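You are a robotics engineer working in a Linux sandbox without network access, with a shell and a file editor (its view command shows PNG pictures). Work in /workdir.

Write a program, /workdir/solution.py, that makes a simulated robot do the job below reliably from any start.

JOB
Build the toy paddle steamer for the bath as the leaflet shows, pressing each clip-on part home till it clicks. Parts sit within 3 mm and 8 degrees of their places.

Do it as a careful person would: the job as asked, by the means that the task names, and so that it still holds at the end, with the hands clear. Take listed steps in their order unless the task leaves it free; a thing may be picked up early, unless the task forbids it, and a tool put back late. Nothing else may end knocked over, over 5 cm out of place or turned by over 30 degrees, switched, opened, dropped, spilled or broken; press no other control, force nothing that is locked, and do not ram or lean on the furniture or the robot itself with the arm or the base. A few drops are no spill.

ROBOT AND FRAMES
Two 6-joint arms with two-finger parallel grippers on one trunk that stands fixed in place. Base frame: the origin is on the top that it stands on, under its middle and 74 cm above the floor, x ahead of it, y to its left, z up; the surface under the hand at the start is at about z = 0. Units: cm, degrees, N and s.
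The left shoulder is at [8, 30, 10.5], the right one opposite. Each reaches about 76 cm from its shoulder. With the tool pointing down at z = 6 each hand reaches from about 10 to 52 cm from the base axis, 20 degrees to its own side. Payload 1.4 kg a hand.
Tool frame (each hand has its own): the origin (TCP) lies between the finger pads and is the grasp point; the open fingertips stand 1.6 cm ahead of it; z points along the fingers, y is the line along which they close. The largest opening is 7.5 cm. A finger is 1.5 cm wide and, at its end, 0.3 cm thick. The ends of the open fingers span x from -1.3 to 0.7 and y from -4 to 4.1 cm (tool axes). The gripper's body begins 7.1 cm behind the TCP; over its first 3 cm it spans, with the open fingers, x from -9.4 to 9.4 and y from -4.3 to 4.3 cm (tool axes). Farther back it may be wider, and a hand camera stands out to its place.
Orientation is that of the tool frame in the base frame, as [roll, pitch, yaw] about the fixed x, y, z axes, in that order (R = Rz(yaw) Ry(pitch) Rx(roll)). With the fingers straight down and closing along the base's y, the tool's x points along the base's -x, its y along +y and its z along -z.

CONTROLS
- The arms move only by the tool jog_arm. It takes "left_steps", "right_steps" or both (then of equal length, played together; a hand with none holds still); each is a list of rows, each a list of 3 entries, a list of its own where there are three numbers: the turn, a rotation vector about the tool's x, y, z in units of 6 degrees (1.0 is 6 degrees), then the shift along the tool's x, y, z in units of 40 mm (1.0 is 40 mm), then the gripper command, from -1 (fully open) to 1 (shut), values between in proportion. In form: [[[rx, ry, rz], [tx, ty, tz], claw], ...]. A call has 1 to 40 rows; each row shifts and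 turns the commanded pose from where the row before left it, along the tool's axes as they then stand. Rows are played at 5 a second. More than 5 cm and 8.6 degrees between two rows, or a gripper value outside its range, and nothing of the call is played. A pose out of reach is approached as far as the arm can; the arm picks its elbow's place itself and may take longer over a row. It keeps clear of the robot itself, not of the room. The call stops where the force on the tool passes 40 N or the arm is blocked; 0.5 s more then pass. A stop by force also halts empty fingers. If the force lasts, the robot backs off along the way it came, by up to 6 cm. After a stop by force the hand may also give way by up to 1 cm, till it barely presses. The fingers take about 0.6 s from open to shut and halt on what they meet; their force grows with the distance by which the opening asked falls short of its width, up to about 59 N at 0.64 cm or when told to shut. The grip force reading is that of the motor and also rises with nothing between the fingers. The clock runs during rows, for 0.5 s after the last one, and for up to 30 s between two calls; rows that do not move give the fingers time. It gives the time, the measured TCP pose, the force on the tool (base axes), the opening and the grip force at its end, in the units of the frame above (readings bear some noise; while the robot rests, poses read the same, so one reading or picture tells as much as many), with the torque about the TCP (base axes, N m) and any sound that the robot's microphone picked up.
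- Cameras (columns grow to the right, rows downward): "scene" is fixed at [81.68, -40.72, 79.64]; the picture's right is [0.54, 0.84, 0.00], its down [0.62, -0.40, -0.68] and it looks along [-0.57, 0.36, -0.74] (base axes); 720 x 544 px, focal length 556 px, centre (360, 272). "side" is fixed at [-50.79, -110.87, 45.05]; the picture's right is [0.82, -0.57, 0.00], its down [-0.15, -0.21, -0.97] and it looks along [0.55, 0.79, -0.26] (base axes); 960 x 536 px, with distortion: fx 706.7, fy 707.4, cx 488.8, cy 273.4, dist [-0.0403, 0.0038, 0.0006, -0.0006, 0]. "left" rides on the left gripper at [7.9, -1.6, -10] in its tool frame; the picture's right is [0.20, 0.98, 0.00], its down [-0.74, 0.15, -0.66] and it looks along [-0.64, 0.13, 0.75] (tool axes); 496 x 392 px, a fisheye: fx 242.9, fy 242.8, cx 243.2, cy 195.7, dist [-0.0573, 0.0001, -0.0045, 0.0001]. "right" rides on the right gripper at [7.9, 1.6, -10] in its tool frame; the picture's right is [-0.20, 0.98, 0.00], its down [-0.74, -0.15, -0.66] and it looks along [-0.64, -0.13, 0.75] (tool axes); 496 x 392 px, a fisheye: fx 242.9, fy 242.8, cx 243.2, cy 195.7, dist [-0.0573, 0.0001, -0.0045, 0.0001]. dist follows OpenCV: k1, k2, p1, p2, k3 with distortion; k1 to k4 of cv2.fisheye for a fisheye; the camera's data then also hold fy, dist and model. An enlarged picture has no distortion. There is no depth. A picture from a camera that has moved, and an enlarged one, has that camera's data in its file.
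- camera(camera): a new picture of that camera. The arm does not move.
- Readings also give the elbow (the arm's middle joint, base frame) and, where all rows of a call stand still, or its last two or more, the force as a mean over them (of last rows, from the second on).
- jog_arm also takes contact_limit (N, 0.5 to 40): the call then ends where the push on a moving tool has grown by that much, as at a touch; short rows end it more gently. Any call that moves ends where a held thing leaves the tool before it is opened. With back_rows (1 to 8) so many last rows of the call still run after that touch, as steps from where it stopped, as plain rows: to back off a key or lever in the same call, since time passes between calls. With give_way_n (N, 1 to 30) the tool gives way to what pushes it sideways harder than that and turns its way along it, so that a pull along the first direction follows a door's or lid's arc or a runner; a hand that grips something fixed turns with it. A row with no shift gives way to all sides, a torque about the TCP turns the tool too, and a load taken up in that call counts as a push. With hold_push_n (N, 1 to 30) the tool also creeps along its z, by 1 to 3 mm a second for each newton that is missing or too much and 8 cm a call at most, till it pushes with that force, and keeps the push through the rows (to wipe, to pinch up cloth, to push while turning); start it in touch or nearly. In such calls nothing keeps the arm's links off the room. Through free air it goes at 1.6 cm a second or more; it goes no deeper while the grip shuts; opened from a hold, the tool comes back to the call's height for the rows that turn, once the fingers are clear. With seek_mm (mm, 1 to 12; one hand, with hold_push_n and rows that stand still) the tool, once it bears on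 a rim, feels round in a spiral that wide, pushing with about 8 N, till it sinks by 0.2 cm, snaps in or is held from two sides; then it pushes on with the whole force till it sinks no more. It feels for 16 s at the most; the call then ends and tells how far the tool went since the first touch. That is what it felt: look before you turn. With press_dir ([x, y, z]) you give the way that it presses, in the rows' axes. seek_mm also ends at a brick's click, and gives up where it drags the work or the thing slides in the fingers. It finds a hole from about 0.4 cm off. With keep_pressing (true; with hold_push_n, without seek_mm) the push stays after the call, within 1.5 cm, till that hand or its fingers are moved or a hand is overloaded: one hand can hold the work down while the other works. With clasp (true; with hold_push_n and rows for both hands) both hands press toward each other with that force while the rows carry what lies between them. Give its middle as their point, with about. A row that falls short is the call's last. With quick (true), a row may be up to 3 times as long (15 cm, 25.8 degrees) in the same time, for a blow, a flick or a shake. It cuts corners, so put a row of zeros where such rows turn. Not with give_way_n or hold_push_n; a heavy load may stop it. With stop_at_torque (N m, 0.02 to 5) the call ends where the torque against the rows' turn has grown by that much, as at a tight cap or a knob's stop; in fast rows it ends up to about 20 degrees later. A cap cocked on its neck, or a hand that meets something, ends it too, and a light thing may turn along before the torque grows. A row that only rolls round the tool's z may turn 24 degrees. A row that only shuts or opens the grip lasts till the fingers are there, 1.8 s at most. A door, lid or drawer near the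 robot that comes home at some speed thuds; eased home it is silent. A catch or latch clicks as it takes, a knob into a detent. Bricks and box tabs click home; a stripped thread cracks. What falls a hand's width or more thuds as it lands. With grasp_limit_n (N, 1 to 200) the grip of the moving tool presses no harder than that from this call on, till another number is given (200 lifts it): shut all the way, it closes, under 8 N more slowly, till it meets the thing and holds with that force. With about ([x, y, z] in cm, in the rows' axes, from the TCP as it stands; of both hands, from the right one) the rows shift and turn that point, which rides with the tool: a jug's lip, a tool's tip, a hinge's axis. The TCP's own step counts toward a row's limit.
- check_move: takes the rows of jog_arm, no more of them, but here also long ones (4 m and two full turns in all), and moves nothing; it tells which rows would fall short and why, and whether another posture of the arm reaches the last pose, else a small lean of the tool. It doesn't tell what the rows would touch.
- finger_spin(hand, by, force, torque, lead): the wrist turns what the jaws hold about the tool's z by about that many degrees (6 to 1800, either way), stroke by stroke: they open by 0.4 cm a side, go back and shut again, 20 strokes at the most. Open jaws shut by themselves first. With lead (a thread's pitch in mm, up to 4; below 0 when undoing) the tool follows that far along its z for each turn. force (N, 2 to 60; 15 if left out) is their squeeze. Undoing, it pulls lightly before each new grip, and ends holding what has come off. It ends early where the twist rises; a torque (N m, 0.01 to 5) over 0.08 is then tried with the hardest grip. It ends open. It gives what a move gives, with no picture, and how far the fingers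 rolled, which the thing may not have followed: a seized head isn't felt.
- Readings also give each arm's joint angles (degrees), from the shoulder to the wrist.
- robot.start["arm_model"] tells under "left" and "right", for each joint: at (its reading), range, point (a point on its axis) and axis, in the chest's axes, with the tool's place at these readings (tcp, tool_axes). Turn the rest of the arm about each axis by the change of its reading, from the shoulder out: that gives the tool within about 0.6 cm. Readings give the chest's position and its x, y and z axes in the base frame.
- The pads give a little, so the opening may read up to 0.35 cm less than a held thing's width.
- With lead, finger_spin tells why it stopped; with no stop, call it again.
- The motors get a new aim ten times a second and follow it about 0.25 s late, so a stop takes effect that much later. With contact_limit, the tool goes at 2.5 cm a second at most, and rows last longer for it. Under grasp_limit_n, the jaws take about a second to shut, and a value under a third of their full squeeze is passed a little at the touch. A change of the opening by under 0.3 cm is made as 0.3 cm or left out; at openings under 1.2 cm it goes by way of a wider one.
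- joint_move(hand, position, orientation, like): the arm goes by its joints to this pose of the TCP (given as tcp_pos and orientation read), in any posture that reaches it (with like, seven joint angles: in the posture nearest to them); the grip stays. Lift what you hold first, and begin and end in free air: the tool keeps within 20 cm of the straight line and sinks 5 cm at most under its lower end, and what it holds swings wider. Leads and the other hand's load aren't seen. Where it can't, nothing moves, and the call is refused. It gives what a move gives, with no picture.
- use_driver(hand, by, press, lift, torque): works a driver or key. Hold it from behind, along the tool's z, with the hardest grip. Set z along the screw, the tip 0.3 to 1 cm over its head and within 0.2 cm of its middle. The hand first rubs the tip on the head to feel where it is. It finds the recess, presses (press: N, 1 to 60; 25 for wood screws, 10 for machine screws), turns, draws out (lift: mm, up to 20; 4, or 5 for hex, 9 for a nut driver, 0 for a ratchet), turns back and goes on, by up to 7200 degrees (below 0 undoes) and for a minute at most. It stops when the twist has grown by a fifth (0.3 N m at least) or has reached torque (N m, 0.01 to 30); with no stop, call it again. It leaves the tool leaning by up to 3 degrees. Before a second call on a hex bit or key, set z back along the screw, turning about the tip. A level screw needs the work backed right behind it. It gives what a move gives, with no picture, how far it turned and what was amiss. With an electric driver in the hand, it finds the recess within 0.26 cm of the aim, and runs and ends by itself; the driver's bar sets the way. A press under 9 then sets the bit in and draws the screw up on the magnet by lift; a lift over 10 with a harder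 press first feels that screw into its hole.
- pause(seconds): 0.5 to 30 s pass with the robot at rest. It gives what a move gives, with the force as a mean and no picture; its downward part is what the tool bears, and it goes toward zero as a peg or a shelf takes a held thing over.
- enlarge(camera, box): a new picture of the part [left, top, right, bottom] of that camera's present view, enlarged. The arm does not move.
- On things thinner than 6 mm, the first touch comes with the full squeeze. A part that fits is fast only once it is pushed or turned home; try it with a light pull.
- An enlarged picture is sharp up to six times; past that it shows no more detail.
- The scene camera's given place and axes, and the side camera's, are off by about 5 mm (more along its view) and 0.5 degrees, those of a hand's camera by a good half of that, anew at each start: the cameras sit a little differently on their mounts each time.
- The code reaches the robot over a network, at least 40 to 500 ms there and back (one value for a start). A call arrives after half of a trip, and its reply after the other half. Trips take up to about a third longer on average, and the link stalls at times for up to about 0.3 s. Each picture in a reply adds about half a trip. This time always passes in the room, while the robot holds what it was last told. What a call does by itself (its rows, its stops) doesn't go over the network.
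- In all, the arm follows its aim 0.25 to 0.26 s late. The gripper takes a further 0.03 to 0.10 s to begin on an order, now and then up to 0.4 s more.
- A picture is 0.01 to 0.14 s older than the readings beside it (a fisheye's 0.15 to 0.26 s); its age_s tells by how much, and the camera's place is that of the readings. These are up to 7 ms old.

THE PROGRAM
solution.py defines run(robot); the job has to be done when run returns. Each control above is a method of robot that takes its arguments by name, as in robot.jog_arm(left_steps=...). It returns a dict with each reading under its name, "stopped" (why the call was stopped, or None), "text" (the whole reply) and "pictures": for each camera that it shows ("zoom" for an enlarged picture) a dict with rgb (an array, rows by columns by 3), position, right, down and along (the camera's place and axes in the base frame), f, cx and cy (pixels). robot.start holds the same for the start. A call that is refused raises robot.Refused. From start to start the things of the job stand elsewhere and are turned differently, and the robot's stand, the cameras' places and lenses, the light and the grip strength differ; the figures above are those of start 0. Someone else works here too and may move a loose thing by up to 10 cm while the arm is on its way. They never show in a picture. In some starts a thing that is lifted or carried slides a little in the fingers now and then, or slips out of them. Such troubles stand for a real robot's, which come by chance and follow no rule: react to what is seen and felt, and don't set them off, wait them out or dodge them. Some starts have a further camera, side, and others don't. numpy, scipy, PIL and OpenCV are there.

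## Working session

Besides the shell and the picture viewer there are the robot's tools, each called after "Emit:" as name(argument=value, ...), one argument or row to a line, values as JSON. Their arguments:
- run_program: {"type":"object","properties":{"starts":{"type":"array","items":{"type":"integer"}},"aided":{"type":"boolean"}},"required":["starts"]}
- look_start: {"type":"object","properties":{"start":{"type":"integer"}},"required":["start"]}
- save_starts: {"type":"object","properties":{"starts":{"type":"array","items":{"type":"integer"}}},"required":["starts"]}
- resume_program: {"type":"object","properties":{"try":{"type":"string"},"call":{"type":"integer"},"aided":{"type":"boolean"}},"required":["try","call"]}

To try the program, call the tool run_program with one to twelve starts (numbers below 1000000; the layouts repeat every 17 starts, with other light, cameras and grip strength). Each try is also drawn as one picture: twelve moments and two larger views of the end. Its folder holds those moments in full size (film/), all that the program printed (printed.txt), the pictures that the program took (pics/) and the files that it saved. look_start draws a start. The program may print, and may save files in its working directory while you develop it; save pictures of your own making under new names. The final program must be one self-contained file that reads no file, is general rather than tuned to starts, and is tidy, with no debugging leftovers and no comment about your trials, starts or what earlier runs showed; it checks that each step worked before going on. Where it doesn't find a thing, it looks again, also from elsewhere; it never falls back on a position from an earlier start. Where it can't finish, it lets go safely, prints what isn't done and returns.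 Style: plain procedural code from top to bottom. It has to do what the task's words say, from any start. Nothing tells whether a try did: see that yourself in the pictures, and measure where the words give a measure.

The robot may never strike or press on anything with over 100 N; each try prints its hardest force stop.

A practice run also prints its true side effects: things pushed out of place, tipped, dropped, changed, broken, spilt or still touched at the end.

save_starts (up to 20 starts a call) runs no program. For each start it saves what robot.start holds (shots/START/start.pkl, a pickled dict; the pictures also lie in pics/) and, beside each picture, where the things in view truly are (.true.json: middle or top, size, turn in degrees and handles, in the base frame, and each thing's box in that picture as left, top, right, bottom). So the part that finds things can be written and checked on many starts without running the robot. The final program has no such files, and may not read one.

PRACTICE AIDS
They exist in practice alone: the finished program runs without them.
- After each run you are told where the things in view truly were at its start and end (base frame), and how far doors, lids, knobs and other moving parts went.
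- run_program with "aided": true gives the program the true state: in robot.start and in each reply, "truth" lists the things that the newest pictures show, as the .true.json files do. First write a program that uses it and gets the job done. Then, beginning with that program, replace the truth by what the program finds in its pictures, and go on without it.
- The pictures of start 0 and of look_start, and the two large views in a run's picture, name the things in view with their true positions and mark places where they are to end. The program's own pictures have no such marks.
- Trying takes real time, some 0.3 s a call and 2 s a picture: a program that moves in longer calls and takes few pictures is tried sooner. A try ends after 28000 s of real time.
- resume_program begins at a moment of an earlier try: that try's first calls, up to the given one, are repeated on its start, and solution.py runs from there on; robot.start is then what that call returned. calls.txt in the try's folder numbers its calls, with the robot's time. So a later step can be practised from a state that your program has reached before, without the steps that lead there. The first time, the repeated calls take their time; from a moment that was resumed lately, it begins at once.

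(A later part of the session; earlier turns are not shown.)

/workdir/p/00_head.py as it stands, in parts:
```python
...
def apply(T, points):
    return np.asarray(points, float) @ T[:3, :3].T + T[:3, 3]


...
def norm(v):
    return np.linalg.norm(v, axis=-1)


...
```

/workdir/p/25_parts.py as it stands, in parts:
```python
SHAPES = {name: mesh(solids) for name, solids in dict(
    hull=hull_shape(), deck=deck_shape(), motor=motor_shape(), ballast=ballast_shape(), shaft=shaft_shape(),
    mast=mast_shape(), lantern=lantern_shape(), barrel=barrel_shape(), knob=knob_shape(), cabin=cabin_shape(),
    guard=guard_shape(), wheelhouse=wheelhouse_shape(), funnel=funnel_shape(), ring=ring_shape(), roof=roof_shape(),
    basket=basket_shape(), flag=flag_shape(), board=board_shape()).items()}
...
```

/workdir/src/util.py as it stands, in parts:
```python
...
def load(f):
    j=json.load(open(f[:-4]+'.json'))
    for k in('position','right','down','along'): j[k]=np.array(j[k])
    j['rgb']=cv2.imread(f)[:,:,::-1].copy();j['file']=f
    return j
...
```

```bash
cd /workdir && cat p/55_survey.py p/60_grasp.py p/85_dev.py x/e3.py dev.py rep.py
```

```text
# ---------------------------------------------------------------- finding the loose parts

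# The colour by which each part is noticed, and the least area of it in cm2; large parts come first.
MARKS = dict(deck=("tan", 40), shaft=("red", 6), cabin=("white", 12), guard=("yellow", 3), motor=("green", 3),
             funnel=("red", 2), roof=("red", 3), wheelhouse=("teal", 2.5), ring=("orange", 1.2), knob=("yellow", 1),
             flag=("purple", 0.8), barrel=("brown", 0.8), lantern=("black", 1), basket=("black", 1.5),
             mast=("white", 1.5), ballast=("steel", 2))
CHART_SCALE = 5
CHART = np.moveaxis(np.mgrid[-2:62:1 / CHART_SCALE, -66:56:1 / CHART_SCALE, 1.5:2][..., 0], 0, -1)
GOOD_SCORE = 0.42


def likely(kind, thorough=False):
    """A test of which turns a resting part may have."""
    def test(R):
        up = R[:, 2]
        if kind == "shaft":
            return np.abs(up[:, 1]) < 0.4
        if thorough or kind in ROUND:
            return np.ones(len(R), bool)
        lying = dict(guard=[1], knob=[1], flag=[1], wheelhouse=[0, 1], ballast=[0]).get(kind, [])
        return (up[:, 2] > 0.85) | (np.abs(up[:, lying]) > 0.85).any(1)
    return test


def grounded(world, kind, T, eye):
    """T, moved along the line of sight to where the part would rest on the table or board. Also gives the misfit."""
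    points = apply(T, np.vstack([SHAPES[kind]["V"], skin(kind)[:1500]]))
    ground = cv2.erode(world["ground"], np.ones((3, 3), np.uint8))
    gap = (points[:, 2] - ground[cells(CORNER, CELLS, points)]).min()
    sight = 0.008 * (points.mean(0) - eye)
    note("   ground", kind, "gap %.2f" % gap, "depth error %.2f%%" % (0.8 * gap / sight[2]))  #DEV
    if abs(gap) > 0.35 + 3 * abs(sight[2]):
        return T, abs(gap)
    return shift(*(-gap * sight[2] * sight / (sight[2] ** 2 + 0.07 ** 2))) @ T, 0.0


def outline(view, shape, T):
    """The convex outline of a body in the picture."""
    X = apply(inv(view["T"]) @ T, shape["V"])
    return cv2.convexHull(np.clip(pixels(view, X), -3000, 3000).astype(np.int32)) if X[:, 2].max() > 1 else None


def chart(world, arm, view):
    """The view laid flat on the table, and which of its pixels differ from the top and belong to nothing known."""
    free = np.ones(view["size"][::-1], np.uint8)
    for shape, T in bodies(world) + jaws(arm):
        corners = outline(view, shape, T)
        if corners is not None:
            cv2.fillConvexPoly(free, corners, 0)
    board = edge_points(view, [(SHAPES["board"], world["boat"])], (), 3000)["uv"].astype(int)
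    rim = np.zeros_like(free)
    rim[board[:, 1], board[:, 0]] = 1
    free = cv2.erode(free, np.ones((5, 5), np.uint8)) * (1 - cv2.dilate(rim, np.ones((3, 3), np.uint8)))
    uv = project(view, CHART)
    inside = in_picture(view, uv) & (norm(CHART - view["T"][:3, 3]) < 2.3 * view["T"][2, 3])
    low = cv2.dilate(world["ground"], np.ones((7, 7), np.uint8))[cells(CORNER, CELLS, CHART)] < 1.9
    flat = sample(view["image"], uv)
    top = cv2.medianBlur(np.clip(flat * (0.5, 1, 1) + (0, 128, 128), 0, 255).astype(np.uint8), 61)
    top = (top.astype(np.float32) - np.float32([0, 128, 128])) * np.float32([2, 1, 1])
    apart = rise(norm(flat - top) / (top[..., 0] + 30), 0.16, 0.04)
    return flat, apart, (sample(free, uv) > 0) & inside & low


def identify(world, arm, kinds, point, reach, thorough=False):
    """Takes a closer look at a point. Gives the kind of part that fits best there, with its fit; or nothing."""
    view = hand_view(arm, point, max(SHAPES[kind]["radius"] for kind in kinds) * 1.15 + reach + 0.5)
    others, found = jaws(arm) + bodies(world), []
    for kind in kinds:
        result = search(view, kind, point, reach + 0.35 * SHAPES[kind]["radius"], likely(kind, thorough), others, 1.5)
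        if result["points"] > 50:
            result["seen"] = result["T"]  #DEV
            result["T"], misfit = grounded(world, kind, result["T"], view["T"][:3, 3])
            found.append((result["score"] / (1 + 0.3 * misfit), kind, result))
    score, kind, result = max(found, key=lambda f: f[0], default=(0, None, None))
    note("identify", point, [(k, "%.2f" % s) for s, k, _ in found])  #DEV
    if kind: show("%s_%.2f" % (kind, score), view, [(SHAPES[kind], result["seen"])], others)  #DEV
    return (kind, dict(result, score=score)) if score > GOOD_SCORE else None


def missing(world):
    return [part for part in world["parts"] if part["T"] is None]


def scan(world, arm, thorough=False):
    """Looks for the missing parts in all that the hand's camera sees from where it is."""
    middle = apply(camera(arm), [0, -4, 30])
    view = hand_view(arm, middle, 60)
    locate(world, arm, view, landmarks_of(world), at_height(view, view["size"] * (0.5, 0.3), 1))
    tried = {colour: np.zeros(CHART.shape[:2], bool) for colour, _ in MARKS.values()}
    flat, apart, free = chart(world, arm, view)
    for kind, (colour, least) in MARKS.items():
        radius = SHAPES[kind]["radius"]
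        for _ in range(3):
            if not any(part["kind"] == kind for part in missing(world)):
                break
            patch = likeness(flat, colour) * (free & ~tried[colour]) * (1 if kind == "deck" else apart)
            sigma = 0.55 * radius * CHART_SCALE
            area = cv2.GaussianBlur(patch.astype(np.float32), (0, 0), sigma) * 2 * np.pi * (0.55 * radius) ** 2
            point = CHART[np.unravel_index(area.argmax(), area.shape)]
            if area.max() < 0.6 * least:
                break
            note("candidate", kind, "area %.1f" % area.max())  #DEV
            kinds = {part["kind"] for part in missing(world) if MARKS[part["kind"]][0] == colour
                     and SHAPES[part["kind"]]["radius"] <= radius + 0.7}
            found = identify(world, arm, sorted(kinds), point, 0.8 + 0.15 * radius, thorough)
            if found:
                next(part for part in missing(world) if part["kind"] == found[0])["T"] = found[1]["T"]
                flat, apart, free = chart(world, arm, view)
            else:
                tried[colour] |= norm(CHART - point) < min(radius, 2.0)


# Postures of the left arm for looking over the table; the right arm's are their mirror images.
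LOOKOUTS = np.array([(-45, 8, -8, 80, 0, 0), (-5, 8, -8, 80, 0, 0), (25, -5, 5, 82, 0, 0), (-15, -25, 25, 84, 0, 0),
                     (-65, -25, 25, 84, 0, 0)])
MORE_LOOKOUTS = np.array([(-30, 15, -10, 70, 0, 70), (0, 15, -10, 70, 0, 70), (10, 15, -10, 70, 0, -70),
                          (-25, 15, -10, 70, 0, -70), (-55, 0, 5, 75, 0, -70), (-85, -15, 20, 84, 0, 0),
                          (40, -25, 25, 84, 0, 0)])
PARK = np.array([80, -25, 30, 65, 0, 0])


def own_side(arm, q):
    return q * np.array([SIDE[arm["hand"]], 1, 1, 1, SIDE[arm["hand"]], SIDE[arm["hand"]]])


def make_way(world, arm):
    """Parks the other arm."""
    for other in world["arms"].values():
        if other is not arm and np.abs(other["aim"] - own_side(other, PARK)).max() > 5:
            travel(world, other, own_side(other, PARK))


def survey(world, arm, lookouts, thorough=False):
    """Looks for the missing parts from one lookout after another."""
    for q in lookouts:
        if missing(world):
            make_way(world, arm)
            travel(world, arm, own_side(arm, q), 0)
            scan(world, arm, thorough)


def set_up(robot, world):
    """Learns where the hands, the boat and the parts are. Tells whether the hands and the boat are known."""
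    world.update(robot=robot, arms={hand: make_arm(robot, hand) for hand in SIDE}, parts=[], boat=None)
    left, right = world["arms"].values()
    jog(right, [np.array([0, 0, 5, 70, 0, 0]), own_side(right, PARK)])
    jog(left, [np.array([0, 0, 5, 70, 0, 0])])
    if not calibrate(world, left):
        return False
    world["parts"] += [dict(kind=step[0], T=None, seated=False, failed={}) for step in LEAFLET]
    survey(world, left, LOOKOUTS)
    make_way(world, right)
    if not calibrate(world, right):
        return False
    world["ground"] = fixed_heights(world)
    survey(world, right, LOOKOUTS)
    for arm in (right, left):
        survey(world, arm, MORE_LOOKOUTS)
    return True


# ---------------------------------------------------------------- choosing how to take and turn a part

# Where a part may be pinched: the point, the turn about z of the closing line from y, and the width there.
BITES = dict(
    motor=[((0, 0, z), turn, width) for z in (1.6, 2.3) for turn, width in ((0, 2.8), (90, 3.2))],
    ballast=[((0, 0, 1.19), 0, 2.58)],
    shaft=[((0, 0, 0), 90, 1.7)],
    deck=[((0.4, 0, 1.0), 0, 3.93)],
    mast=[((0, 0, 4.5), 0, 1.19), ((0, 0, 7.0), 0, 0.69)],
    lantern=[((0, 0, 2.6), 0, 1.7), ((0, 0, 1.4), 0, 1.37)],
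    barrel=[((0, 0, 1.29), 0, 1.7), ((0, 0, 1.75), 0, 1.7)],
    knob=[((0, 0, 2.15), 0, 0.55), ((0, 0, 2.09), 90, 2.8), ((0, 0, 0.75), 90, 1.2), ((0, 0, 0.75), 0, 1.2)],
    cabin=[((x, 0, 1.9), 0, 4.9) for x in (-1.5, 0, 1.5)],
    guard=[((0, 0, 1.1), 0, 2.3), ((0, 0, 2.6), 90, 0.88), ((0, 0, 2.6), 0, 0.88)],
    wheelhouse=[((0, 0, 1.3), 0, 3.38), ((0, 0, 1.3), 90, 2.58)],
    funnel=[((0, 0, 2.3), 0, 2.05), ((0, 0, 3.4), 0, 2.09)],
    ring=[((0, 0, 0.39), 0, 2.59)],
    roof=[((0, 0, 0.42), 0, 3.58)],
    basket=[((0, 0, 0.9), 0, 2.28)],
    flag=[((0, 0, 1.1), turn, 1.39) for turn in (0, 30, -30, 45, -45, 60, -60)])

# Points of the finger's pad in the tool's x and z, and how far each lies from the pad's edge.
PADS = ((0, 0.65, 0.62), (0, 1.0, 0.33), (0.28, 1.0, 0.33), (-0.55, 1.0, 0.33), (0.42, 1.14, 0.19), (-0.05, 1.14, 0.19),
        (-0.62, 1.14, 0.19))
ROOM_TO_TAKE, ROOM_TO_LEAVE = 1.0, 0.6
HOVER = 0.6


@cache
def grasps(kind):
    """The tool's poses in the part's frame, the width that each holds, and a price for being less sure."""
    found = []
    for point, turn, width in BITES[kind]:
        for half in (0,) if kind in ROUND else (0, 180):
            for a in range(0, 360, 10):
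                R = rz(turn + half) @ ry(a)
                found += [(pose(R, point - R @ (x, 0, z)), width, 0.22 / inset + 0.15 / width) for x, z, inset in PADS]
    return tuple(np.array(column) for column in zip(*found))


@cache
def twins(kind):
    """The moves of a part in its own frame that make no difference to it."""
    turns = SYMMETRIES[kind]
    if kind in ROUND:
        turns = [R @ rz(a) for R in turns for a in range(0, 360, 15)]
    middle = SHAPES[kind]["middle"] * (0, 0, 1)
    return np.array([pose(R, middle - R @ middle) for R in turns])


def levelled(kind, T):
    """T, with a part that spins freely spun so that a line to close along is level."""
    if kind == "shaft":
        return T @ pose(ry(np.degrees(np.arctan2(T[2, 0], T[2, 2]))))
    if kind in ROUND:
        return T @ pose(rz(np.degrees(np.arctan2(T[2, 1], T[2, 0]))))
    return T


def grip_prices(world, field, kind, poses, lift, spare, pressed=False):
    """For poses of a part that differ only in place and heading: the price of each grasp with each hand.

    The hand has to reach the part there and lift cm higher, and be clear with its fingers spare cm wider than the part.
    Gives the prices and the twins that they hold for, both by pose, hand and grasp.
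    """
    G, width, price = grasps(kind)
    T = (poses[0] @ twins(kind))[:, None] @ G
    twin, g = np.nonzero((T[..., 2, 2] < (0.1 if pressed else -0.25)) & (np.abs(T[..., 2, 1]) < 0.55))
    T = T[twin, g]
    floor = apply(poses[0], SHAPES[kind]["V"])[:, 2].min()
    own = hand_clearance(own_field(kind, poses[0], -99 if len(poses) == 1 else floor), T, width[g] + ROOM_TO_TAKE)
    twin, g, T, own = (a[own > 0.03] for a in (twin, g, T, own))
    base = price[g] + (T[:, 2, 1] / 0.35) ** 2 + 0.02 / own + 0.4 * (1 + T[:, 2, 2])
    prices, best = np.full((len(poses), 2, len(G)), np.inf), np.zeros((len(poses), 2, len(G)), int)
    for s, P in enumerate(poses):
        tools = P @ inv(poses[0]) @ T
        for h, arm in enumerate(world["arms"].values()):
            q = posture(arm, tools)
            k = np.flatnonzero(leeway(q) > 1)
            free = np.minimum(leeway(q[k]), leeway(posture(arm, shift(0, 0, lift) @ tools[k])))
            k, free = k[free > 1], free[free > 1]
            gap = hand_clearance(field, tools[k], width[g[k]] + spare, HAND[:16])
            k, free = k[gap > 0.04], free[gap > 0.04]
            gap = np.minimum(hand_clearance(field, tools[k], width[g[k]] + spare),
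                             arm_clearance(field, frames_of(arm, q[k])))
            k, free, gap = k[gap > 0.04], free[gap > 0.04], gap[gap > 0.04]
            total = base[k] + 0.06 / gap + 2.5 / (free + 2) + 0.004 * np.maximum(norm(P[:2, 3] - arm["shoulder"][:2, 3]) - 40, 0) ** 2
            if pressed:
                total += (jacobian(arm, np.tile(P[:3, 3], (len(k), 1)), q[k])[:, 2, 3:] ** 2).sum(1) / 120
            order = np.argsort(-total)
            prices[s, h, g[k[order]]], best[s, h, g[k[order]]] = total[order], twin[k[order]]
    return prices, best


@cache
def rests(kind):
    """The ways in which a part can stand or lie on a flat top at z = 0: upright first."""
    V, middle = SHAPES[kind]["V"], SHAPES[kind]["middle"] * (0, 0, 1)
    sides = [(-1, 0, 0)] if kind in ROUND or kind == "ballast" else [(0, -1, 0), (0, 1, 0)]
    if kind in ("shaft", "deck", "ring"):
        sides = []
    planes, turns = ConvexHull(V).equations, [np.eye(3)]
    for side in sides[:1 if len(SYMMETRIES[kind]) > 1 else 2]:
        near = planes[planes[:, :3] @ side > (0.99 if kind in ROUND else 0.9)]
        down = near[np.argmax(near[:, :3] @ middle + near[:, 3]), :3] if kind not in ROUND else side
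        turns.append(turn_between(down, -UP))
    return [levelled(kind, pose(R, -np.r_[(R @ middle)[:2], (V @ R[2]).min()])) for R in turns]


def free_spots(world, field, kind, number=9):
    """Flat, empty places on the board or the table where a part can be set down, spread well apart."""
    ring = RINGS[min(np.searchsorted(RINGS * CELL, SHAPES[kind]["radius"] + 1.2), len(RINGS) - 1)]
    high = field["layers"][..., list(RINGS).index(ring)]
    low = cv2.erode(world["ground"], np.ones((2 * ring + 1, 2 * ring + 1), np.uint8))
    tall = cv2.distanceTransform((field["layers"][..., 0] < 1.8).astype(np.uint8), cv2.DIST_L2, 3) * CELL
    i, j = (5 * a for a in np.nonzero(((high - low < 0.02) & (high < 1))[::5, ::5]))
    spots = np.c_[CORNER + CELL * (np.c_[i, j] + 0.5), high[i, j]]
    reach = np.array([norm(spots[:, :2] - arm["shoulder"][:2, 3]) for arm in world["arms"].values()]).min(0)
    worth = np.minimum(tall[i, j], 7) - 0.25 * np.abs(reach - 34) + 2 * spots[:, 2]
    worth[(spots[:, 0] < 12) | (spots[:, 0] > 52) | (np.abs(spots[:, 1]) > 42)] = -99
    worth[tall[i, j] < SHAPES[kind]["radius"] + 1] = -99
    chosen = []
    while len(chosen) < number and len(worth) and worth.max() > -50:
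        chosen.append(spots[worth.argmax()])
        worth[norm(spots - chosen[-1]) < 8] = -99
    return chosen


def plan_move(world, part, step):
    """The first move of the cheapest way to get a part to its seat, by way of setting it down where that helps.

    Gives the arm, the grasp, the part's pose when taken and when let go, and whether that is its seat; or nothing.
    """
    kind, field = part["kind"], room(world, part)
    states = [levelled(kind, part["T"]), seat_of(world, step)]
    tables = [grip_prices(world, field, kind, states[:1], 2.0, ROOM_TO_TAKE),
              grip_prices(world, field, kind, states[1:], step["entry"] + HOVER + 0.4, ROOM_TO_LEAVE, True)]
    take, seat = (table[0][0] + part["failed"].get(k, 0) for k, table in enumerate(tables))
    onward, via = seat, np.ones(seat.shape, int)
    for rest in rests(kind):
        if (take + onward).min() < (4.5 if len(states) == 2 else 9):
            break
        headings = [0] if kind in ROUND and rest[2, 2] > 0.9 else range(0, 360 // min(len(SYMMETRIES[kind]), 2), 30)
        if rest[2, 2] < 0.9:
            headings = range(0, 360, 30)
        poses = [pose(rz(a), spot) @ rest for spot in free_spots(world, field, kind) for a in headings]
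        if len(poses) > 1:
            states += poses
            tables.append(grip_prices(world, field, kind, poses, 2.0, ROOM_TO_TAKE))
            prices = np.concatenate([table[0] for table in tables[2:]])
            for _ in range(3):
                totals = prices + 1.0 + (prices + onward).min((1, 2), keepdims=True)
                via = np.where(totals.min(0) < onward, 2 + totals.argmin(0), via)
                onward = np.minimum(onward, totals.min(0))
    h, g = np.unravel_index((take + onward).argmin(), take.shape)
    if not np.isfinite((take + onward)[h, g]):
        return None
    best, s = np.concatenate([table[1] for table in tables]), via[h, g]
    note("plan", kind, "take %.2f (best %.2f) onward %.2f (seat best %.2f)" % (take[h, g], take.min(), onward[h, g], seat.min()), "h", h, "g", g, "state", s, len(states), states[s][:3, 3], states[s][2, 2])  #DEV
    return dict(arm=list(world["arms"].values())[h], choice=(h, g), grasp=grasps(kind)[0][g], width=grasps(kind)[1][g],
                start=states[0] @ twins(kind)[best[0, h, g]], end=states[s] @ twins(kind)[best[s, h, g]], seat=s == 1,
                price=(take + onward)[h, g])


def seat_of(world, step):
    """The pose in which the step's part is home."""
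    return world["parts"][0]["T"] @ shift(*step["seat"])


import time, pickle, json, sys
np.set_printoptions(precision=2, suppress=True, linewidth=200)
DEV = dict(n=0, world=None, t0=time.time(), show=True)


def note(*a):
    w = DEV["world"]
    t = max(arm["reply"]["time_s"] for arm in w["arms"].values()) if w else 0
    with open("log.txt", "a") as f:
        print("%6.1f c%4.0f" % (t, time.process_time()), *["%.2f" % x if isinstance(x, float) else x for x in a], file=f)


def show(tag, view, bodies, others=()):
    if not DEV["show"]:
        return
    im = np.clip(view["image"] @ np.linalg.inv(OPPONENT).T, 0, 255).astype(np.uint8)
    if len(bodies):
        p = edge_points(view, bodies, others, 400)
        if len(p["uv"]):
            w, s = edge_peaks(view, p, 3)
            for uv, ok in zip(p["uv"] + .5, (s * np.exp(-.5 * (w / .8) ** 2)).sum(1) > .1):
                cv2.rectangle(im, (int(uv[0]), int(uv[1])), (int(uv[0]) + 1, int(uv[1]) + 1), (0, 255, 0) if ok else (255, 0, 255), -1)
    DEV["n"] += 1
    os.makedirs("d", exist_ok=True)
    cv2.imwrite("d/%03d_%s.jpg" % (DEV["n"], tag), im[:, :, ::-1], [cv2.IMWRITE_JPEG_QUALITY, 85])
    note("   pic", DEV["n"], tag)


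def run(robot):
    world = DEV["world"] = dict(arms={"left": dict(reply=robot.start)})
    ok = set_up(robot, world)
    note("done", ok, [p["kind"] for p in missing(world)])
    print("missing", [p["kind"] for p in missing(world)])
    for a in world["arms"].values(): a["robot"] = None
    world["robot"] = None
    pickle.dump(world, open("world.pkl", "wb"))
# dev loader: from dev import *
import sys,glob,pickle,json,time,re,os
sys.path.insert(0,'/workdir/src')
for _f in sorted(glob.glob('/workdir/p/[0-9]*.py')): exec(compile(open(_f).read(),_f,'exec'))
from util import load,mosaic,crop,sheet,ortho,proj,back
def note(*a):
    if DEV.get('verbose'): print(*a)
DEV['show']=False
def draw(view,bodies,others=(),rgb=None,k=1,count=1500):
    im=np.clip(view['image']@np.linalg.inv(OPPONENT).T,0,255).astype(np.uint8) if rgb is None else rgb.copy()
    im=cv2.resize(im,None,fx=k,fy=k,interpolation=cv2.INTER_CUBIC)
    p=edge_points(view,bodies,others,count)
    if len(p['uv']):
        w,s=edge_peaks(view,p,3);g=(s*np.exp(-.5*(w/.8)**2)).sum(1)>.1
        for uv,ok in zip((p['uv']+.5)*k,g): cv2.rectangle(im,(int(uv[0]),int(uv[1])),(int(uv[0])+(k>1),int(uv[1])+(k>1)),(0,255,0) if ok else (255,0,255),-1)
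    return im
def label(im,t):
    im=np.ascontiguousarray(im);cv2.putText(im,t,(3,14),0,.45,(0,0,0),3);cv2.putText(im,t,(3,14),0,.45,(255,255,0),1);return im
def logs(ss=(0,1,4,7,10,12)): return {s:pickle.load(open(f'/workdir/runs/007_start{s}/log.pkl','rb')) for s in ss}
import re
def setfn(text,file='/workdir/p/20_shapes.py'):
    s=open(file).read()
    for t in re.split(r'\n\n\n(?=def )',text.strip('\n')):
        fn=re.match(r'def (\w+)\(',t).group(1);m=re.search(r'^def '+fn+r'\(',s,re.M)
        if m is None: s=s.rstrip('\n')+'\n\n\n'+t+'\n\n\n';continue
        a=m.start();b=s.find('\n\n\n',a);b=len(s.rstrip('\n')) if b<0 else b
        s=s[:a]+t+s[b:]
    open(file,'w').write(s.rstrip('\n')+'\n\n\n')
def sub(file,a,b,n=1):
    file='/workdir/'+file;s=open(file).read();assert s.count(a)>=1,('missing',a);assert n==0 or s.count(a)==n,(s.count(a),a);open(file,'w').write(s.replace(a,b))
```

Emit:
run_program(
  starts=[1,4],
)

```text
start 1: the program ran to its end; ended at 115 s after 89 calls; force stops 0; side effects: none; picture: runs/012_start1/film.png
truly, at the start (base frame, cm): ballast weight middle [53.1, 30.9, 1.6], turned 6.0 degrees; clockwork motor middle [45.8, 34.0, 3.2], turned -34.0 degrees; paddle shaft middle [36.5, 11.6, 3.5], turned 64.0 degrees; boat deck middle [28.6, -7.5, 2.5], turned -90.0 degrees; life ring middle [24.3, 10.4, 1.3], turned 78.0 degrees; life ring middle [23.7, 34.9, 0.4], turned 81.0 degrees; cargo barrel middle [45.7, 24.6, 2.2], turned -96.0 degrees; lookout basket middle [29.3, 26.6, 1.7], turned 14.0 degrees; winding knob middle [38.7, 25.1, 1.5], turned -37.0 degrees; boat cabin middle [47.4, -30.0, 2.9], turned -90.0 degrees; paddle guard middle [32.1, -31.6, 2.1], turned -136.0 degrees; boat funnel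 middle [40.8, -23.1, 1.9], turned 90.0 degrees; paddle guard middle [16.1, -12.7, 1.2], turned -92.0 degrees; boat funnel middle [48.3, -50.5, 1.0], turned 79.0 degrees; wheelhouse middle [42.3, -47.0, 2.1], turned 29.0 degrees; wheelhouse roof middle [31.2, -24.0, 1.7], turned 91.0 degrees
truly, at the end (base frame, cm): ballast weight middle [53.1, 30.9, 1.6], turned 6.0 degrees; clockwork motor middle [45.8, 34.0, 3.2], turned -34.0 degrees; paddle shaft middle [36.5, 11.6, 3.5], turned 64.0 degrees; boat deck middle [28.6, -7.5, 2.5], turned -90.0 degrees; life ring middle [24.3, 10.4, 1.3], turned 78.0 degrees; life ring middle [23.7, 34.9, 0.4], turned 81.0 degrees; cargo barrel middle [45.7, 24.6, 2.2], turned -96.0 degrees; lookout basket middle [29.3, 26.6, 1.7], turned 14.0 degrees; winding knob middle [38.7, 25.1, 1.5], turned -37.0 degrees; boat cabin middle [47.4, -30.0, 2.9], turned -90.0 degrees; paddle guard middle [32.1, -31.6, 2.1], turned -136.0 degrees; boat funnel middle [40.8, -23.1, 1.9], turned 90.0 degrees; paddle guard middle [16.1, -12.7, 1.2], turned -92.0 degrees; boat funnel middle [48.3, -50.5, 1.0], turned 79.0 degrees; wheelhouse middle [42.3, -47.0, 2.1], turned 29.0 degrees; wheelhouse roof middle [31.2, -24.0, 1.7], turned 91.0 degrees
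missing []

start 4: the program ran to its end; ended at 78 s after 63 calls; force stops 0; side effects: none; picture: runs/012_start4/film.png
truly, at the start (base frame, cm): ballast weight middle [32.5, 15.8, 2.1], turned 106.0 degrees; clockwork motor middle [47.3, 28.6, 3.6], turned 102.0 degrees; paddle shaft middle [43.4, 13.4, 3.5], turned -90.0 degrees; boat deck middle [28.6, -7.5, 2.5], turned -90.0 degrees; life ring middle [16.5, 7.7, 0.4], turned 96.0 degrees; life ring middle [10.0, 16.0, 0.4], turned 135.0 degrees; cargo barrel middle [52.5, 17.4, 1.3], turned -107.0 degrees; lookout basket middle [27.3, 31.3, 1.7], turned 3.0 degrees; winding knob middle [38.3, 26.5, 1.5], turned -157.0 degrees; boat cabin middle [47.6, -33.1, 2.9], turned 79.0 degrees; paddle guard middle [36.3, -36.2, 2.1], turned 179.0 degrees; boat funnel middle [50.0, -18.0, 1.9], turned 164.0 degrees; paddle guard middle [17.1, -19.4, 1.2], turned 140.0 degrees; boat funnel middle [45.2, -43.7, 1.9], turned -33.0 degrees; wheelhouse middle [50.6, -42.6, 2.4], turned 161.0 degrees; wheelhouse roof middle [31.9, -24.6, 1.7], turned 23.0 degrees
truly, at the end (base frame, cm): ballast weight middle [32.5, 15.8, 2.1], turned 106.0 degrees; clockwork motor middle [47.3, 28.6, 3.6], turned 102.0 degrees; paddle shaft middle [43.4, 13.4, 3.5], turned -90.0 degrees; boat deck middle [28.6, -7.5, 2.5], turned -90.0 degrees; life ring middle [16.5, 7.7, 0.4], turned 96.0 degrees; life ring middle [10.0, 16.0, 0.4], turned 135.0 degrees; cargo barrel middle [52.5, 17.4, 1.3], turned -107.0 degrees; lookout basket middle [27.3, 31.3, 1.7], turned 3.0 degrees; winding knob middle [38.3, 26.5, 1.5], turned -157.0 degrees; boat cabin middle [47.6, -33.1, 2.9], turned 79.0 degrees; paddle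 guard middle [36.3, -36.2, 2.1], turned 179.0 degrees; boat funnel middle [50.0, -18.0, 1.9], turned 164.0 degrees; paddle guard middle [17.1, -19.4, 1.2], turned 140.0 degrees; boat funnel middle [45.2, -43.7, 1.9], turned -33.0 degrees; wheelhouse middle [50.6, -42.6, 2.4], turned 161.0 degrees; wheelhouse roof middle [31.9, -24.6, 1.7], turned 23.0 degrees
missing []
```

```bash
cd /workdir && grep -v "   pic" runs/012_start1/log.txt | cut -c1-190 | head -150
```

```text
   7.2 c   1 mount left 0.77 [ 0.39  0.05 -0.55]
   7.2 c   1 hull 0.67 0.73
   7.2 c   2 locate left reach 1.20 support 0.68 n 604 [-0.35  2.33  0.15] [-0.1   0.09 -0.41] chi 1.3
   7.2 c   2 travel left [-48.12  17.08  -2.81  59.09  -1.09  -2.63] 1 short 0.00
  11.2 c   2 locate left reach 0.50 support 0.63 n 490 [-0.15  0.03 -0.14] [-0.11 -0.18  0.06] chi 4.9
  11.2 c   2 travel left [-53.09  22.87 -10.09  62.78  20.2   52.29] 1 short 0.00
  14.5 c   2 locate left reach 0.43 support 0.75 n 536 [0.61 0.43 0.1 ] [-0.02  0.2  -0.15] chi 4.4
  14.5 c   2 travel left [-40.09  29.02 -22.19  66.81 -23.42 -54.54] 1 short 0.40
  19.4 c   3 locate left reach 0.41 support 0.61 n 475 [-0.3  -0.41  0.25] [0.35 0.19 0.11] chi 11.6
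  19.4 c   3 travel left [-48.    10.92  16.95  33.3   -0.24  -2.61] 1 short 0.40
  22.8 c   3 locate left reach 0.31 support 0.60 n 411 [ 0.13 -0.09 -0.1 ] [-0.08  0.02 -0.02] chi 2.0
  22.8 c   3 errors [-0.84 -0.08  0.06 -1.39  0.7  -0.46  0.79 -0.68 -0.03] [-0.54  0.56 -0.08] [-0.36  0.06 -0.06] [-0.35 -0.03  0.58]
  22.8 c   3 travel left [-45   8  -8  80   0   0] 1 short 0.40
  25.3 c   3 locate left reach 0.31 support 0.72 n 674 [-0.04 -0.19  0.2 ] [ 0.06  0.02 -0.01] chi 3.4
  25.3 c   3 candidate deck area 134.0
  25.3 c   4    ground deck gap -0.11 depth error 0.49%
  25.3 c   4 identify [28.2 -6.6  1.5] [('deck', '0.67')]
  25.3 c   4 candidate shaft area 12.5
  25.3 c   4    ground funnel gap -2.41 depth error 9.75%
  25.3 c   4    ground roof gap -2.10 depth error 8.39%
  25.3 c   5    ground shaft gap -10.01 depth error 33.39%
  25.3 c   5 identify [43.8  8.8  1.5] [('funnel', '0.22'), ('roof', '0.24'), ('shaft', '0.06')]
  25.3 c   5 candidate shaft area 11.9
  25.3 c   5    ground funnel gap -3.22 depth error 12.42%
  25.3 c   5    ground roof gap -0.37 depth error 1.58%
  25.3 c   5    ground shaft gap -0.24 depth error 1.07%
  25.3 c   5 identify [32.8 14.6  1.5] [('funnel', '0.25'), ('roof', '0.54'), ('shaft', '0.58')]
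  25.3 c   5 candidate cabin area 8.7
  25.3 c   6    ground cabin gap -5.84 depth error 26.19%
  25.3 c   6    ground mast gap -0.01 depth error 0.05%
  25.3 c   6 identify [51.8 18.4  1.5] [('cabin', '0.12'), ('mast', '0.47')]
  25.3 c   6 candidate cabin area 7.4
  25.3 c   6    ground cabin gap -16.42 depth error 75.07%
  25.3 c   6 identify [61.8 18.   1.5] [('cabin', '0.06')]
  25.3 c   6 candidate guard area 19.2
  25.3 c   7    ground guard gap -0.19 depth error 0.79%
  25.3 c   8    ground knob gap -0.71 depth error 2.86%
  25.3 c   8 identify [ 32.4 -33.    1.5] [('guard', '0.76'), ('knob', '0.39')]
  25.3 c   8 candidate guard area 9.3
  25.3 c   8    ground guard gap -0.23 depth error 0.95%
  25.3 c   8    ground knob gap -2.37 depth error 8.93%
  25.3 c   8 identify [ 16.2 -12.    1.5] [('guard', '0.76'), ('knob', '0.28')]
  25.3 c   8 candidate motor area 12.2
  25.3 c   9    ground motor gap -0.32 depth error 1.34%
  25.3 c   9 identify [46.8 34.4  1.5] [('motor', '0.67')]
  25.3 c   9 candidate funnel area 6.2
  25.3 c   9    ground funnel gap 1.60 depth error -7.60%
  25.3 c   9    ground roof gap -0.30 depth error 1.24%
  25.3 c   9 identify [ 30.6 -23.6   1.5] [('funnel', '0.18'), ('roof', '0.80')]
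  25.3 c  10 candidate funnel area 4.9
  25.3 c  10    ground funnel gap -0.29 depth error 1.23%
  25.3 c  10 identify [ 40.  -23.6   1.5] [('funnel', '0.65')]
  25.3 c  10 candidate ring area 1.2
  25.3 c  10    ground ring gap -0.18 depth error 0.74%
  25.3 c  10 identify [24.  11.   1.5] [('ring', '0.72')]
  25.3 c  10 candidate knob area 3.7
  25.3 c  11    ground knob gap -0.58 depth error 2.35%
  25.3 c  11 identify [38.6 25.   1.5] [('knob', '0.74')]
  25.3 c  11 candidate flag area 1.7
  25.3 c  11    ground flag gap -0.08 depth error 0.34%
  25.3 c  11 identify [33.6 20.4  1.5] [('flag', '0.66')]
  25.3 c  11 candidate barrel area 2.2
  25.3 c  11    ground barrel gap -0.06 depth error 0.24%
  25.3 c  11 identify [47.2 25.4  1.5] [('barrel', '0.72')]
  25.3 c  12 candidate lantern area 4.3
  25.3 c  12    ground basket gap -0.32 depth error 1.33%
  25.3 c  12    ground lantern gap -3.30 depth error 12.61%
  25.3 c  12 identify [29.4 27.   1.5] [('basket', '0.65'), ('lantern', '0.22')]
  25.3 c  12 candidate lantern area 3.6
  25.3 c  12    ground lantern gap -2.60 depth error 10.46%
  25.3 c  12 identify [  5.6 -18.4   1.5] [('lantern', '0.16')]
  25.3 c  12 candidate lantern area 2.6
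  25.3 c  12    ground lantern gap -0.08 depth error 0.33%
  25.3 c  12 identify [52.8 31.   1.5] [('lantern', '0.32')]
  25.3 c  12 candidate ballast area 7.2
  25.3 c  13    ground ballast gap -0.91 depth error 3.66%
  25.3 c  13 identify [53.6 31.2  1.5] [('ballast', '0.79')]
  25.3 c  13 travel left [-5  8 -8 80  0  0] 1 short 0.40
  44.2 c  13 locate left reach 0.56 support 0.74 n 694 [ 0.26 -0.21 -0.06] [-0.13 -0.05  0.26] chi 10.5
  44.2 c  13 candidate cabin area 9.8
  44.2 c  13    ground cabin gap -6.47 depth error 22.77%
  44.2 c  13 identify [26.4 55.8  1.5] [('cabin', '0.07')]
  44.2 c  13 candidate ring area 1.7
  44.2 c  14    ground ring gap 1.22 depth error -5.04%
  44.2 c  14 identify [24.  35.   1.5] [('ring', '0.55')]
  44.2 c  14 candidate lantern area 2.6
  44.2 c  14    ground lantern gap -0.24 depth error 0.98%
  44.2 c  14 identify [45.4 18.   1.5] [('lantern', '0.65')]
  44.2 c  14 travel left [25 -5  5 82  0  0] 1 short 0.40
  48.6 c  14 locate left reach 0.34 support 0.80 n 886 [ 0.43 -0.44  0.15] [-0.02  0.04  0.16] chi 11.6
  48.6 c  14 candidate cabin area 12.1
  48.6 c  14    ground cabin gap -2.90 depth error 11.80%
  48.6 c  14 identify [37.6 55.8  1.5] [('cabin', '0.16')]
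  48.6 c  14 travel left [-15 -25  25  84   0   0] 1 short 0.30
  51.9 c  15 locate left reach 0.29 support 0.75 n 627 [ 0.04  0.3  -0.18] [-0.06  0.06  0.01] chi 5.3
  51.9 c  15 travel left [-65 -25  25  84   0   0] 2 short 0.30
  55.2 c  15 locate left reach 0.30 support 0.75 n 419 [ 0.38 -0.13 -0.12] [-0.01  0.1  -0.01] chi 6.8
  55.2 c  15 candidate cabin area 11.0
  55.2 c  15    ground cabin gap -2.80 depth error 12.07%
  55.2 c  15 identify [  0.4 -13.8   1.5] [('cabin', '0.11')]
  55.2 c  15 travel left [ 80 -25  30  65   0   0] 2 short 0.32
  66.1 c  15 mount right 0.74 [ 0.38  0.34 -0.23]
  66.1 c  16 hull 0.76 0.83
  66.1 c  16 locate right reach 1.20 support 0.79 n 580 [0.01 0.48 1.14] [ 0.4  -0.58 -0.06] chi 0.5
  66.1 c  16 travel right [35.27 -4.65 22.19 54.81 -0.29  1.91] 1 short 0.00
  69.1 c  16 locate right reach 0.60 support 0.79 n 338 [-0.11  0.96 -0.12] [ 0.1   0.01 -0.18] chi 19.5
  69.1 c  16 travel right [24.39 10.43  2.66 63.59 23.41 50.97] 1 short 0.00
  72.4 c  16 locate right reach 0.51 support 0.81 n 481 [-0.07 -0.14 -0.35] [0.05 0.01 0.13] chi 2.8
  72.4 c  16 travel right [ 41.14  -0.28  19.71  54.51 -21.95 -51.62] 1 short 0.40
  77.4 c  16 locate right reach 0.38 support 0.77 n 370 [-0.15  0.51  0.37] [-0.11  0.14 -0.01] chi 7.0
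  77.4 c  16 travel right [34.38 -8.83 37.49 32.82  0.08  1.05] 1 short 0.40
  80.7 c  16 locate right reach 0.29 support 0.81 n 269 [-0.04  0.06 -0.18] [ 0.04 -0.03 -0.05] chi 1.6
  80.7 c  16 errors [-1.12 -1.18  1.21 -2.04  0.15  0.01 -0.91 -0.01 -0.02] [-1.3   0.93  0.04] [ 0.19  0.39 -0.04] [-0.38 -0.33  0.23]
  80.7 c  17 travel right [45  8 -8 80  0  0] 1 short 0.40
  83.3 c  17 locate right reach 0.31 support 0.79 n 568 [0.27 0.01 0.26] [-0.07  0.01 -0.03] chi 5.8
  83.3 c  17 candidate cabin area 20.2
  83.3 c  17    ground cabin gap -0.01 depth error 0.05%
  83.3 c  17 identify [ 47.2 -31.4   1.5] [('cabin', '0.73')]
  83.3 c  17 travel right [ 5  8 -8 80  0  0] 1 short 0.40
  86.6 c  17 locate right reach 0.43 support 0.78 n 687 [-0.95  0.02 -0.08] [-0.1   0.05  0.16] chi 20.7
  86.6 c  17 candidate funnel area 4.9
  86.6 c  18    ground funnel gap -0.05 depth error 0.21%
  86.6 c  18 identify [ 47.6 -50.2   1.5] [('funnel', '0.72')]
  86.6 c  18 candidate wheelhouse area 8.8
  86.6 c  18    ground wheelhouse gap 0.06 depth error -0.24%
  86.6 c  18 identify [ 25.2 -58.    1.5] [('wheelhouse', '0.34')]
  86.6 c  18 candidate wheelhouse area 8.5
  86.6 c  18    ground wheelhouse gap -1.15 depth error 4.50%
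  86.6 c  18 identify [ 21.8 -50.4   1.5] [('wheelhouse', '0.27')]
  86.6 c  18 candidate wheelhouse area 7.0
  86.6 c  19    ground wheelhouse gap -0.24 depth error 0.97%
  86.6 c  19 identify [ 25.8 -51.8   1.5] [('wheelhouse', '0.33')]
  86.6 c  19 travel right [-25  -5   5  82   0   0] 1 short 0.40
  91.9 c  19 locate right reach 0.33 support 0.83 n 679 [-0.45 -0.04 -0.12] [-0.14  0.    0.05] chi 7.7
  91.9 c  19 candidate wheelhouse area 9.0
  91.9 c  19    ground wheelhouse gap 2.41 depth error -10.93%
  91.9 c  19 identify [ 13.4 -55.    1.5] [('wheelhouse', '0.22')]
  91.9 c  19 candidate wheelhouse area 6.4
  91.9 c  19    ground wheelhouse gap 1.17 depth error -5.02%
  91.9 c  19 identify [ 16.4 -58.2   1.5] [('wheelhouse', '0.18')]
  91.9 c  19 candidate wheelhouse area 6.2
  91.9 c  20    ground wheelhouse gap -0.43 depth error 1.73%
  91.9 c  20 identify [ 22.  -50.6   1.5] [('wheelhouse', '0.25')]
  91.9 c  20 travel right [ 15 -25  25  84   0   0] 1 short 0.30
  96.5 c  20 locate right reach 0.29 support 0.81 n 606 [-0.1   0.13  0.  ] [-0.01 -0.05 -0.03] chi 1.5
  96.5 c  20 candidate wheelhouse area 10.2
  96.5 c  20    ground wheelhouse gap 0.51 depth error -2.30%
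  96.5 c  20 identify [ 14.8 -55.6   1.5] [('wheelhouse', '0.37')]
  96.5 c  20 candidate wheelhouse area 8.7
  96.5 c  20    ground wheelhouse gap 3.51 depth error -18.56%
```

```bash
cd /workdir && cat > cmp.py <<'EOF'
# cmp.py run_dir ... : compare world.pkl with truth
from dev import *
NAMES={'ballast weight':'ballast','clockwork motor':'motor','paddle shaft':'shaft','boat deck':'deck','life ring':'ring','cargo barrel':'barrel','lookout basket':'basket','winding knob':'knob','boat cabin':'cabin','paddle guard':'guard','boat funnel':'funnel','wheelhouse':'wheelhouse','wheelhouse roof':'roof'}
def truth(s):
    t={}
    for f in glob.glob(f'/workdir/shots/{s%17}/pics/*.true.json'):
        for th in json.load(open(f))['things']: t[(th['name'],tuple(th['centre']))]=th
    return list(t.values())
if __name__=='__main__':
  for d in sys.argv[1:]:
    w=pickle.load(open(d+'/world.pkl','rb'));s=int(d.split('start')[1].strip('/'))
    print(d,'boat',w['boat'][:3,3],np.degrees(np.arctan2(w['boat'][1,0],w['boat'][0,0])))
    tr=truth(s)
    for p in w['parts'][1:]:
        if p['T'] is None: print('  ',p['kind'],'MISSING');continue
        c=apply(p['T'],SHAPES[p['kind']]['middle']);ts=[t for t in tr if NAMES.get(t['name'])==p['kind']]
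        t=min(ts,key=lambda t:norm(c-t['centre'])) if ts else None
        print('   %-10s'%p['kind'],c,'tilt %3.0f'%np.degrees(np.arccos(p['T'][2,2])),*(('off',c-t['centre'],'tilt',t.get('tilt')) if t else ()))
EOF
python cmp.py runs/012_start1 runs/012_start4; grep -c . runs/012_start1/log.txt; tail -3 runs/012_start1/log.txt runs/012_start4/log.txt
```

```text
runs/012_start1 boat [41.95 -7.33  0.9 ] -90.88379457558776
   motor      [45.86 33.88  3.09] tilt  20 off [ 0.06 -0.12 -0.11] tilt 21
   ballast    [53.02 30.64  1.48] tilt 106 off [-0.08 -0.26 -0.12] tilt 21
   shaft      [36.37 11.74  3.48] tilt 177 off [-0.13  0.14 -0.02] tilt 4
   deck       [28.28 -7.38  2.51] tilt   0 off [-0.32  0.12  0.01] tilt 0
   mast       [50.51 15.14  2.11] tilt  82
   lantern    [46.15 17.38  1.69] tilt  86
   barrel     [45.59 24.48  2.2 ] tilt 179 off [-0.11 -0.12  0.  ] tilt 0
   knob       [38.68 25.09  1.45] tilt 103 off [-0.02 -0.01 -0.05] tilt 101
   cabin      [ 46.65 -29.76   2.91] tilt   0 off [-0.75  0.24  0.01] tilt 0
   guard      [ 31.38 -31.3    2.04] tilt  91 off [-0.72  0.3  -0.06] tilt 90
   guard      [ 15.71 -12.15   1.14] tilt  89 off [-0.39  0.55 -0.06] tilt 90
   wheelhouse [  8.63 -60.87   1.78] tilt  89 off [-33.67 -13.87  -0.32] tilt 20
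   funnel     [ 40.01 -22.77   1.92] tilt  89 off [-0.79  0.33  0.02] tilt 89
   funnel     [ 47.02 -50.43   1.04] tilt  89 off [-1.28  0.07  0.04] tilt 89
   ring       [24.13 10.69  1.3 ] tilt 179 off [-0.17  0.29 -0.  ] tilt 0
   ring       [23.95 34.86  1.72] tilt   6 off [ 0.25 -0.04  1.32] tilt 0
   roof       [ 30.51 -23.67   1.66] tilt   1 off [-0.69  0.33 -0.04] tilt 0
   basket     [29.35 26.72  1.63] tilt   1 off [ 0.05  0.12 -0.07] tilt 0
   flag       [32.77 20.75  1.92] tilt   1
runs/012_start4 boat [42.86 -7.13  0.9 ] -88.42100405658417
   motor      [46.95 28.73  3.57] tilt   0 off [-0.35  0.13 -0.03] tilt 0
   ballast    [32.43 15.47  2.19] tilt  88 off [-0.07 -0.33  0.09] tilt 0
   shaft      [43.45 13.45  3.64] tilt 178 off [0.05 0.05 0.14] tilt 3
   deck       [29.41 -7.97  2.62] tilt   1 off [ 0.81 -0.47  0.12] tilt 0
   mast       [50.86 24.84  1.79] tilt  76
   lantern    [50.04 21.66  1.69] tilt  85
   barrel     [52.   17.65  1.72] tilt   1 off [-0.5   0.25  0.42] tilt 0
   knob       [38.05 26.35  1.43] tilt 100 off [-0.25 -0.15 -0.07] tilt 101
   cabin      [ 48.86 -32.29   2.93] tilt   1 off [1.26 0.81 0.03] tilt 0
   guard      [ 18.2  -20.24   1.18] tilt  90 off [ 1.1  -0.84 -0.02] tilt 90
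   guard      [ 38.19 -37.08   2.11] tilt  90 off [ 1.89 -0.88  0.01] tilt 90
   wheelhouse [ 52.02 -41.65   2.41] tilt   1 off [1.42 0.95 0.01] tilt 0
   funnel     [ 50.18 -17.12   2.59] tilt  90 off [0.18 0.88 0.69] tilt 89
   funnel     [ 46.72 -42.92   1.94] tilt  89 off [1.52 0.78 0.04] tilt 89
   ring       [16.86  6.99  0.42] tilt   2 off [ 0.36 -0.71  0.02] tilt 0
   ring       [ 9.78 15.46  0.39] tilt   1 off [-0.22 -0.54 -0.01] tilt 0
   roof       [ 33.31 -25.3    1.72] tilt   2 off [ 1.41 -0.7   0.02] tilt 0
   basket     [26.87 30.74  1.63] tilt   0 off [-0.43 -0.56 -0.07] tilt 0
   flag       [35.35  8.89  1.44] tilt  89
232tail: option used in invalid context -- 3
```

View /workdir/runs/012_start1/film.png

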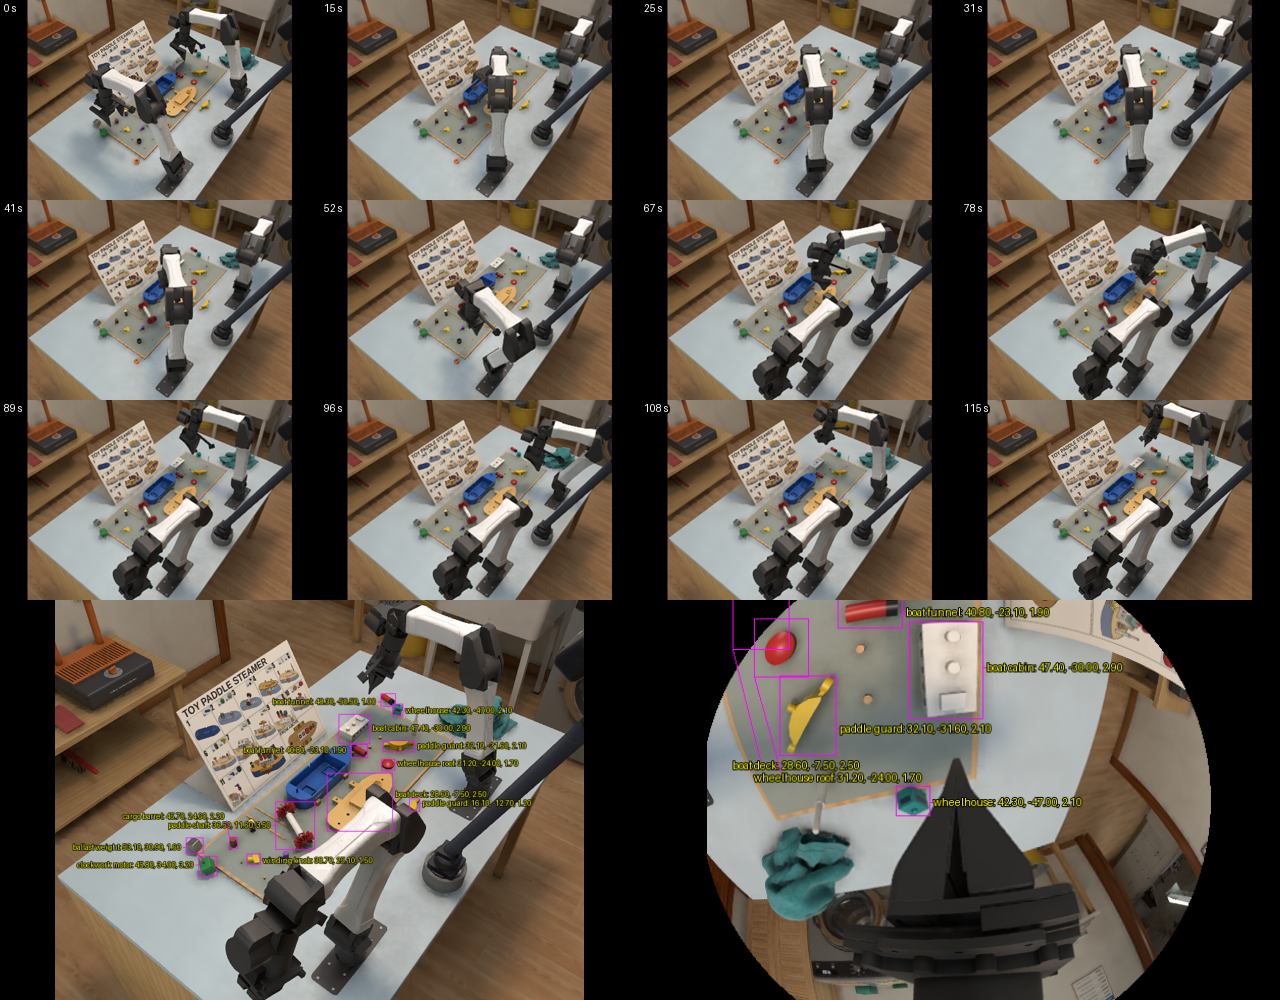

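```bash
cd /workdir && cat x/e2.py && ls runs | tr '\n' ' ' && ls runs/011* && head -60 runs/011_start*/log.txt | cut -c1-200
```

```text
def run(robot):
    world = DEV["world"] = dict(robot=robot, arms={h: make_arm(robot, h) for h in SIDE}, parts=[])
    arm = world["arms"]["left"];LOG = []
    q0 = np.array([-10, 22, -5, 55, 10, 30.])
    T = arm["shoulder"] @ chain(q0)[6]
    read(arm, robot.joint_move(hand="left", position=T[:3, 3].tolist(), orientation=Rotation.from_matrix(T[:3, :3]).as_euler("xyz", degrees=True).tolist()));arm["aim"] = q0
    for j in (0, 1, 2, 3, 4):
        for s in [1, .1, .1, .1, .1, -.1, -.1, -.1, -.1, -.1, -.1, -.1, -.1, .3, .3, .3, -.6, -.6, .1, -.6]:
            d = np.eye(6)[j] * s * (2 if j > 2 else 1)
            jog(arm, [arm["aim"] + d], rest=0);LOG.append((j, s, arm["aim"] - q0, arm["q"] - q0, arm["force"]))
    pickle.dump(LOG, open("log.pkl", "wb"))
002_start3 003_start5 004_start5 005_start2 005_start3 005_start4 005_start7 006_start4 007_start0 007_start1 007_start10 007_start12 007_start4 007_start7 008_start1 008_start4 008_start7 009_start1 009_start4 009_start8 010_start1 010_start4 011_start4 012_start1 012_start4 calls.txt
film
film.png
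log.pkl
pics
printed.txt
solution.pyhead: cannot open 'runs/011_start*/log.txt' for reading: No such file or directory
```

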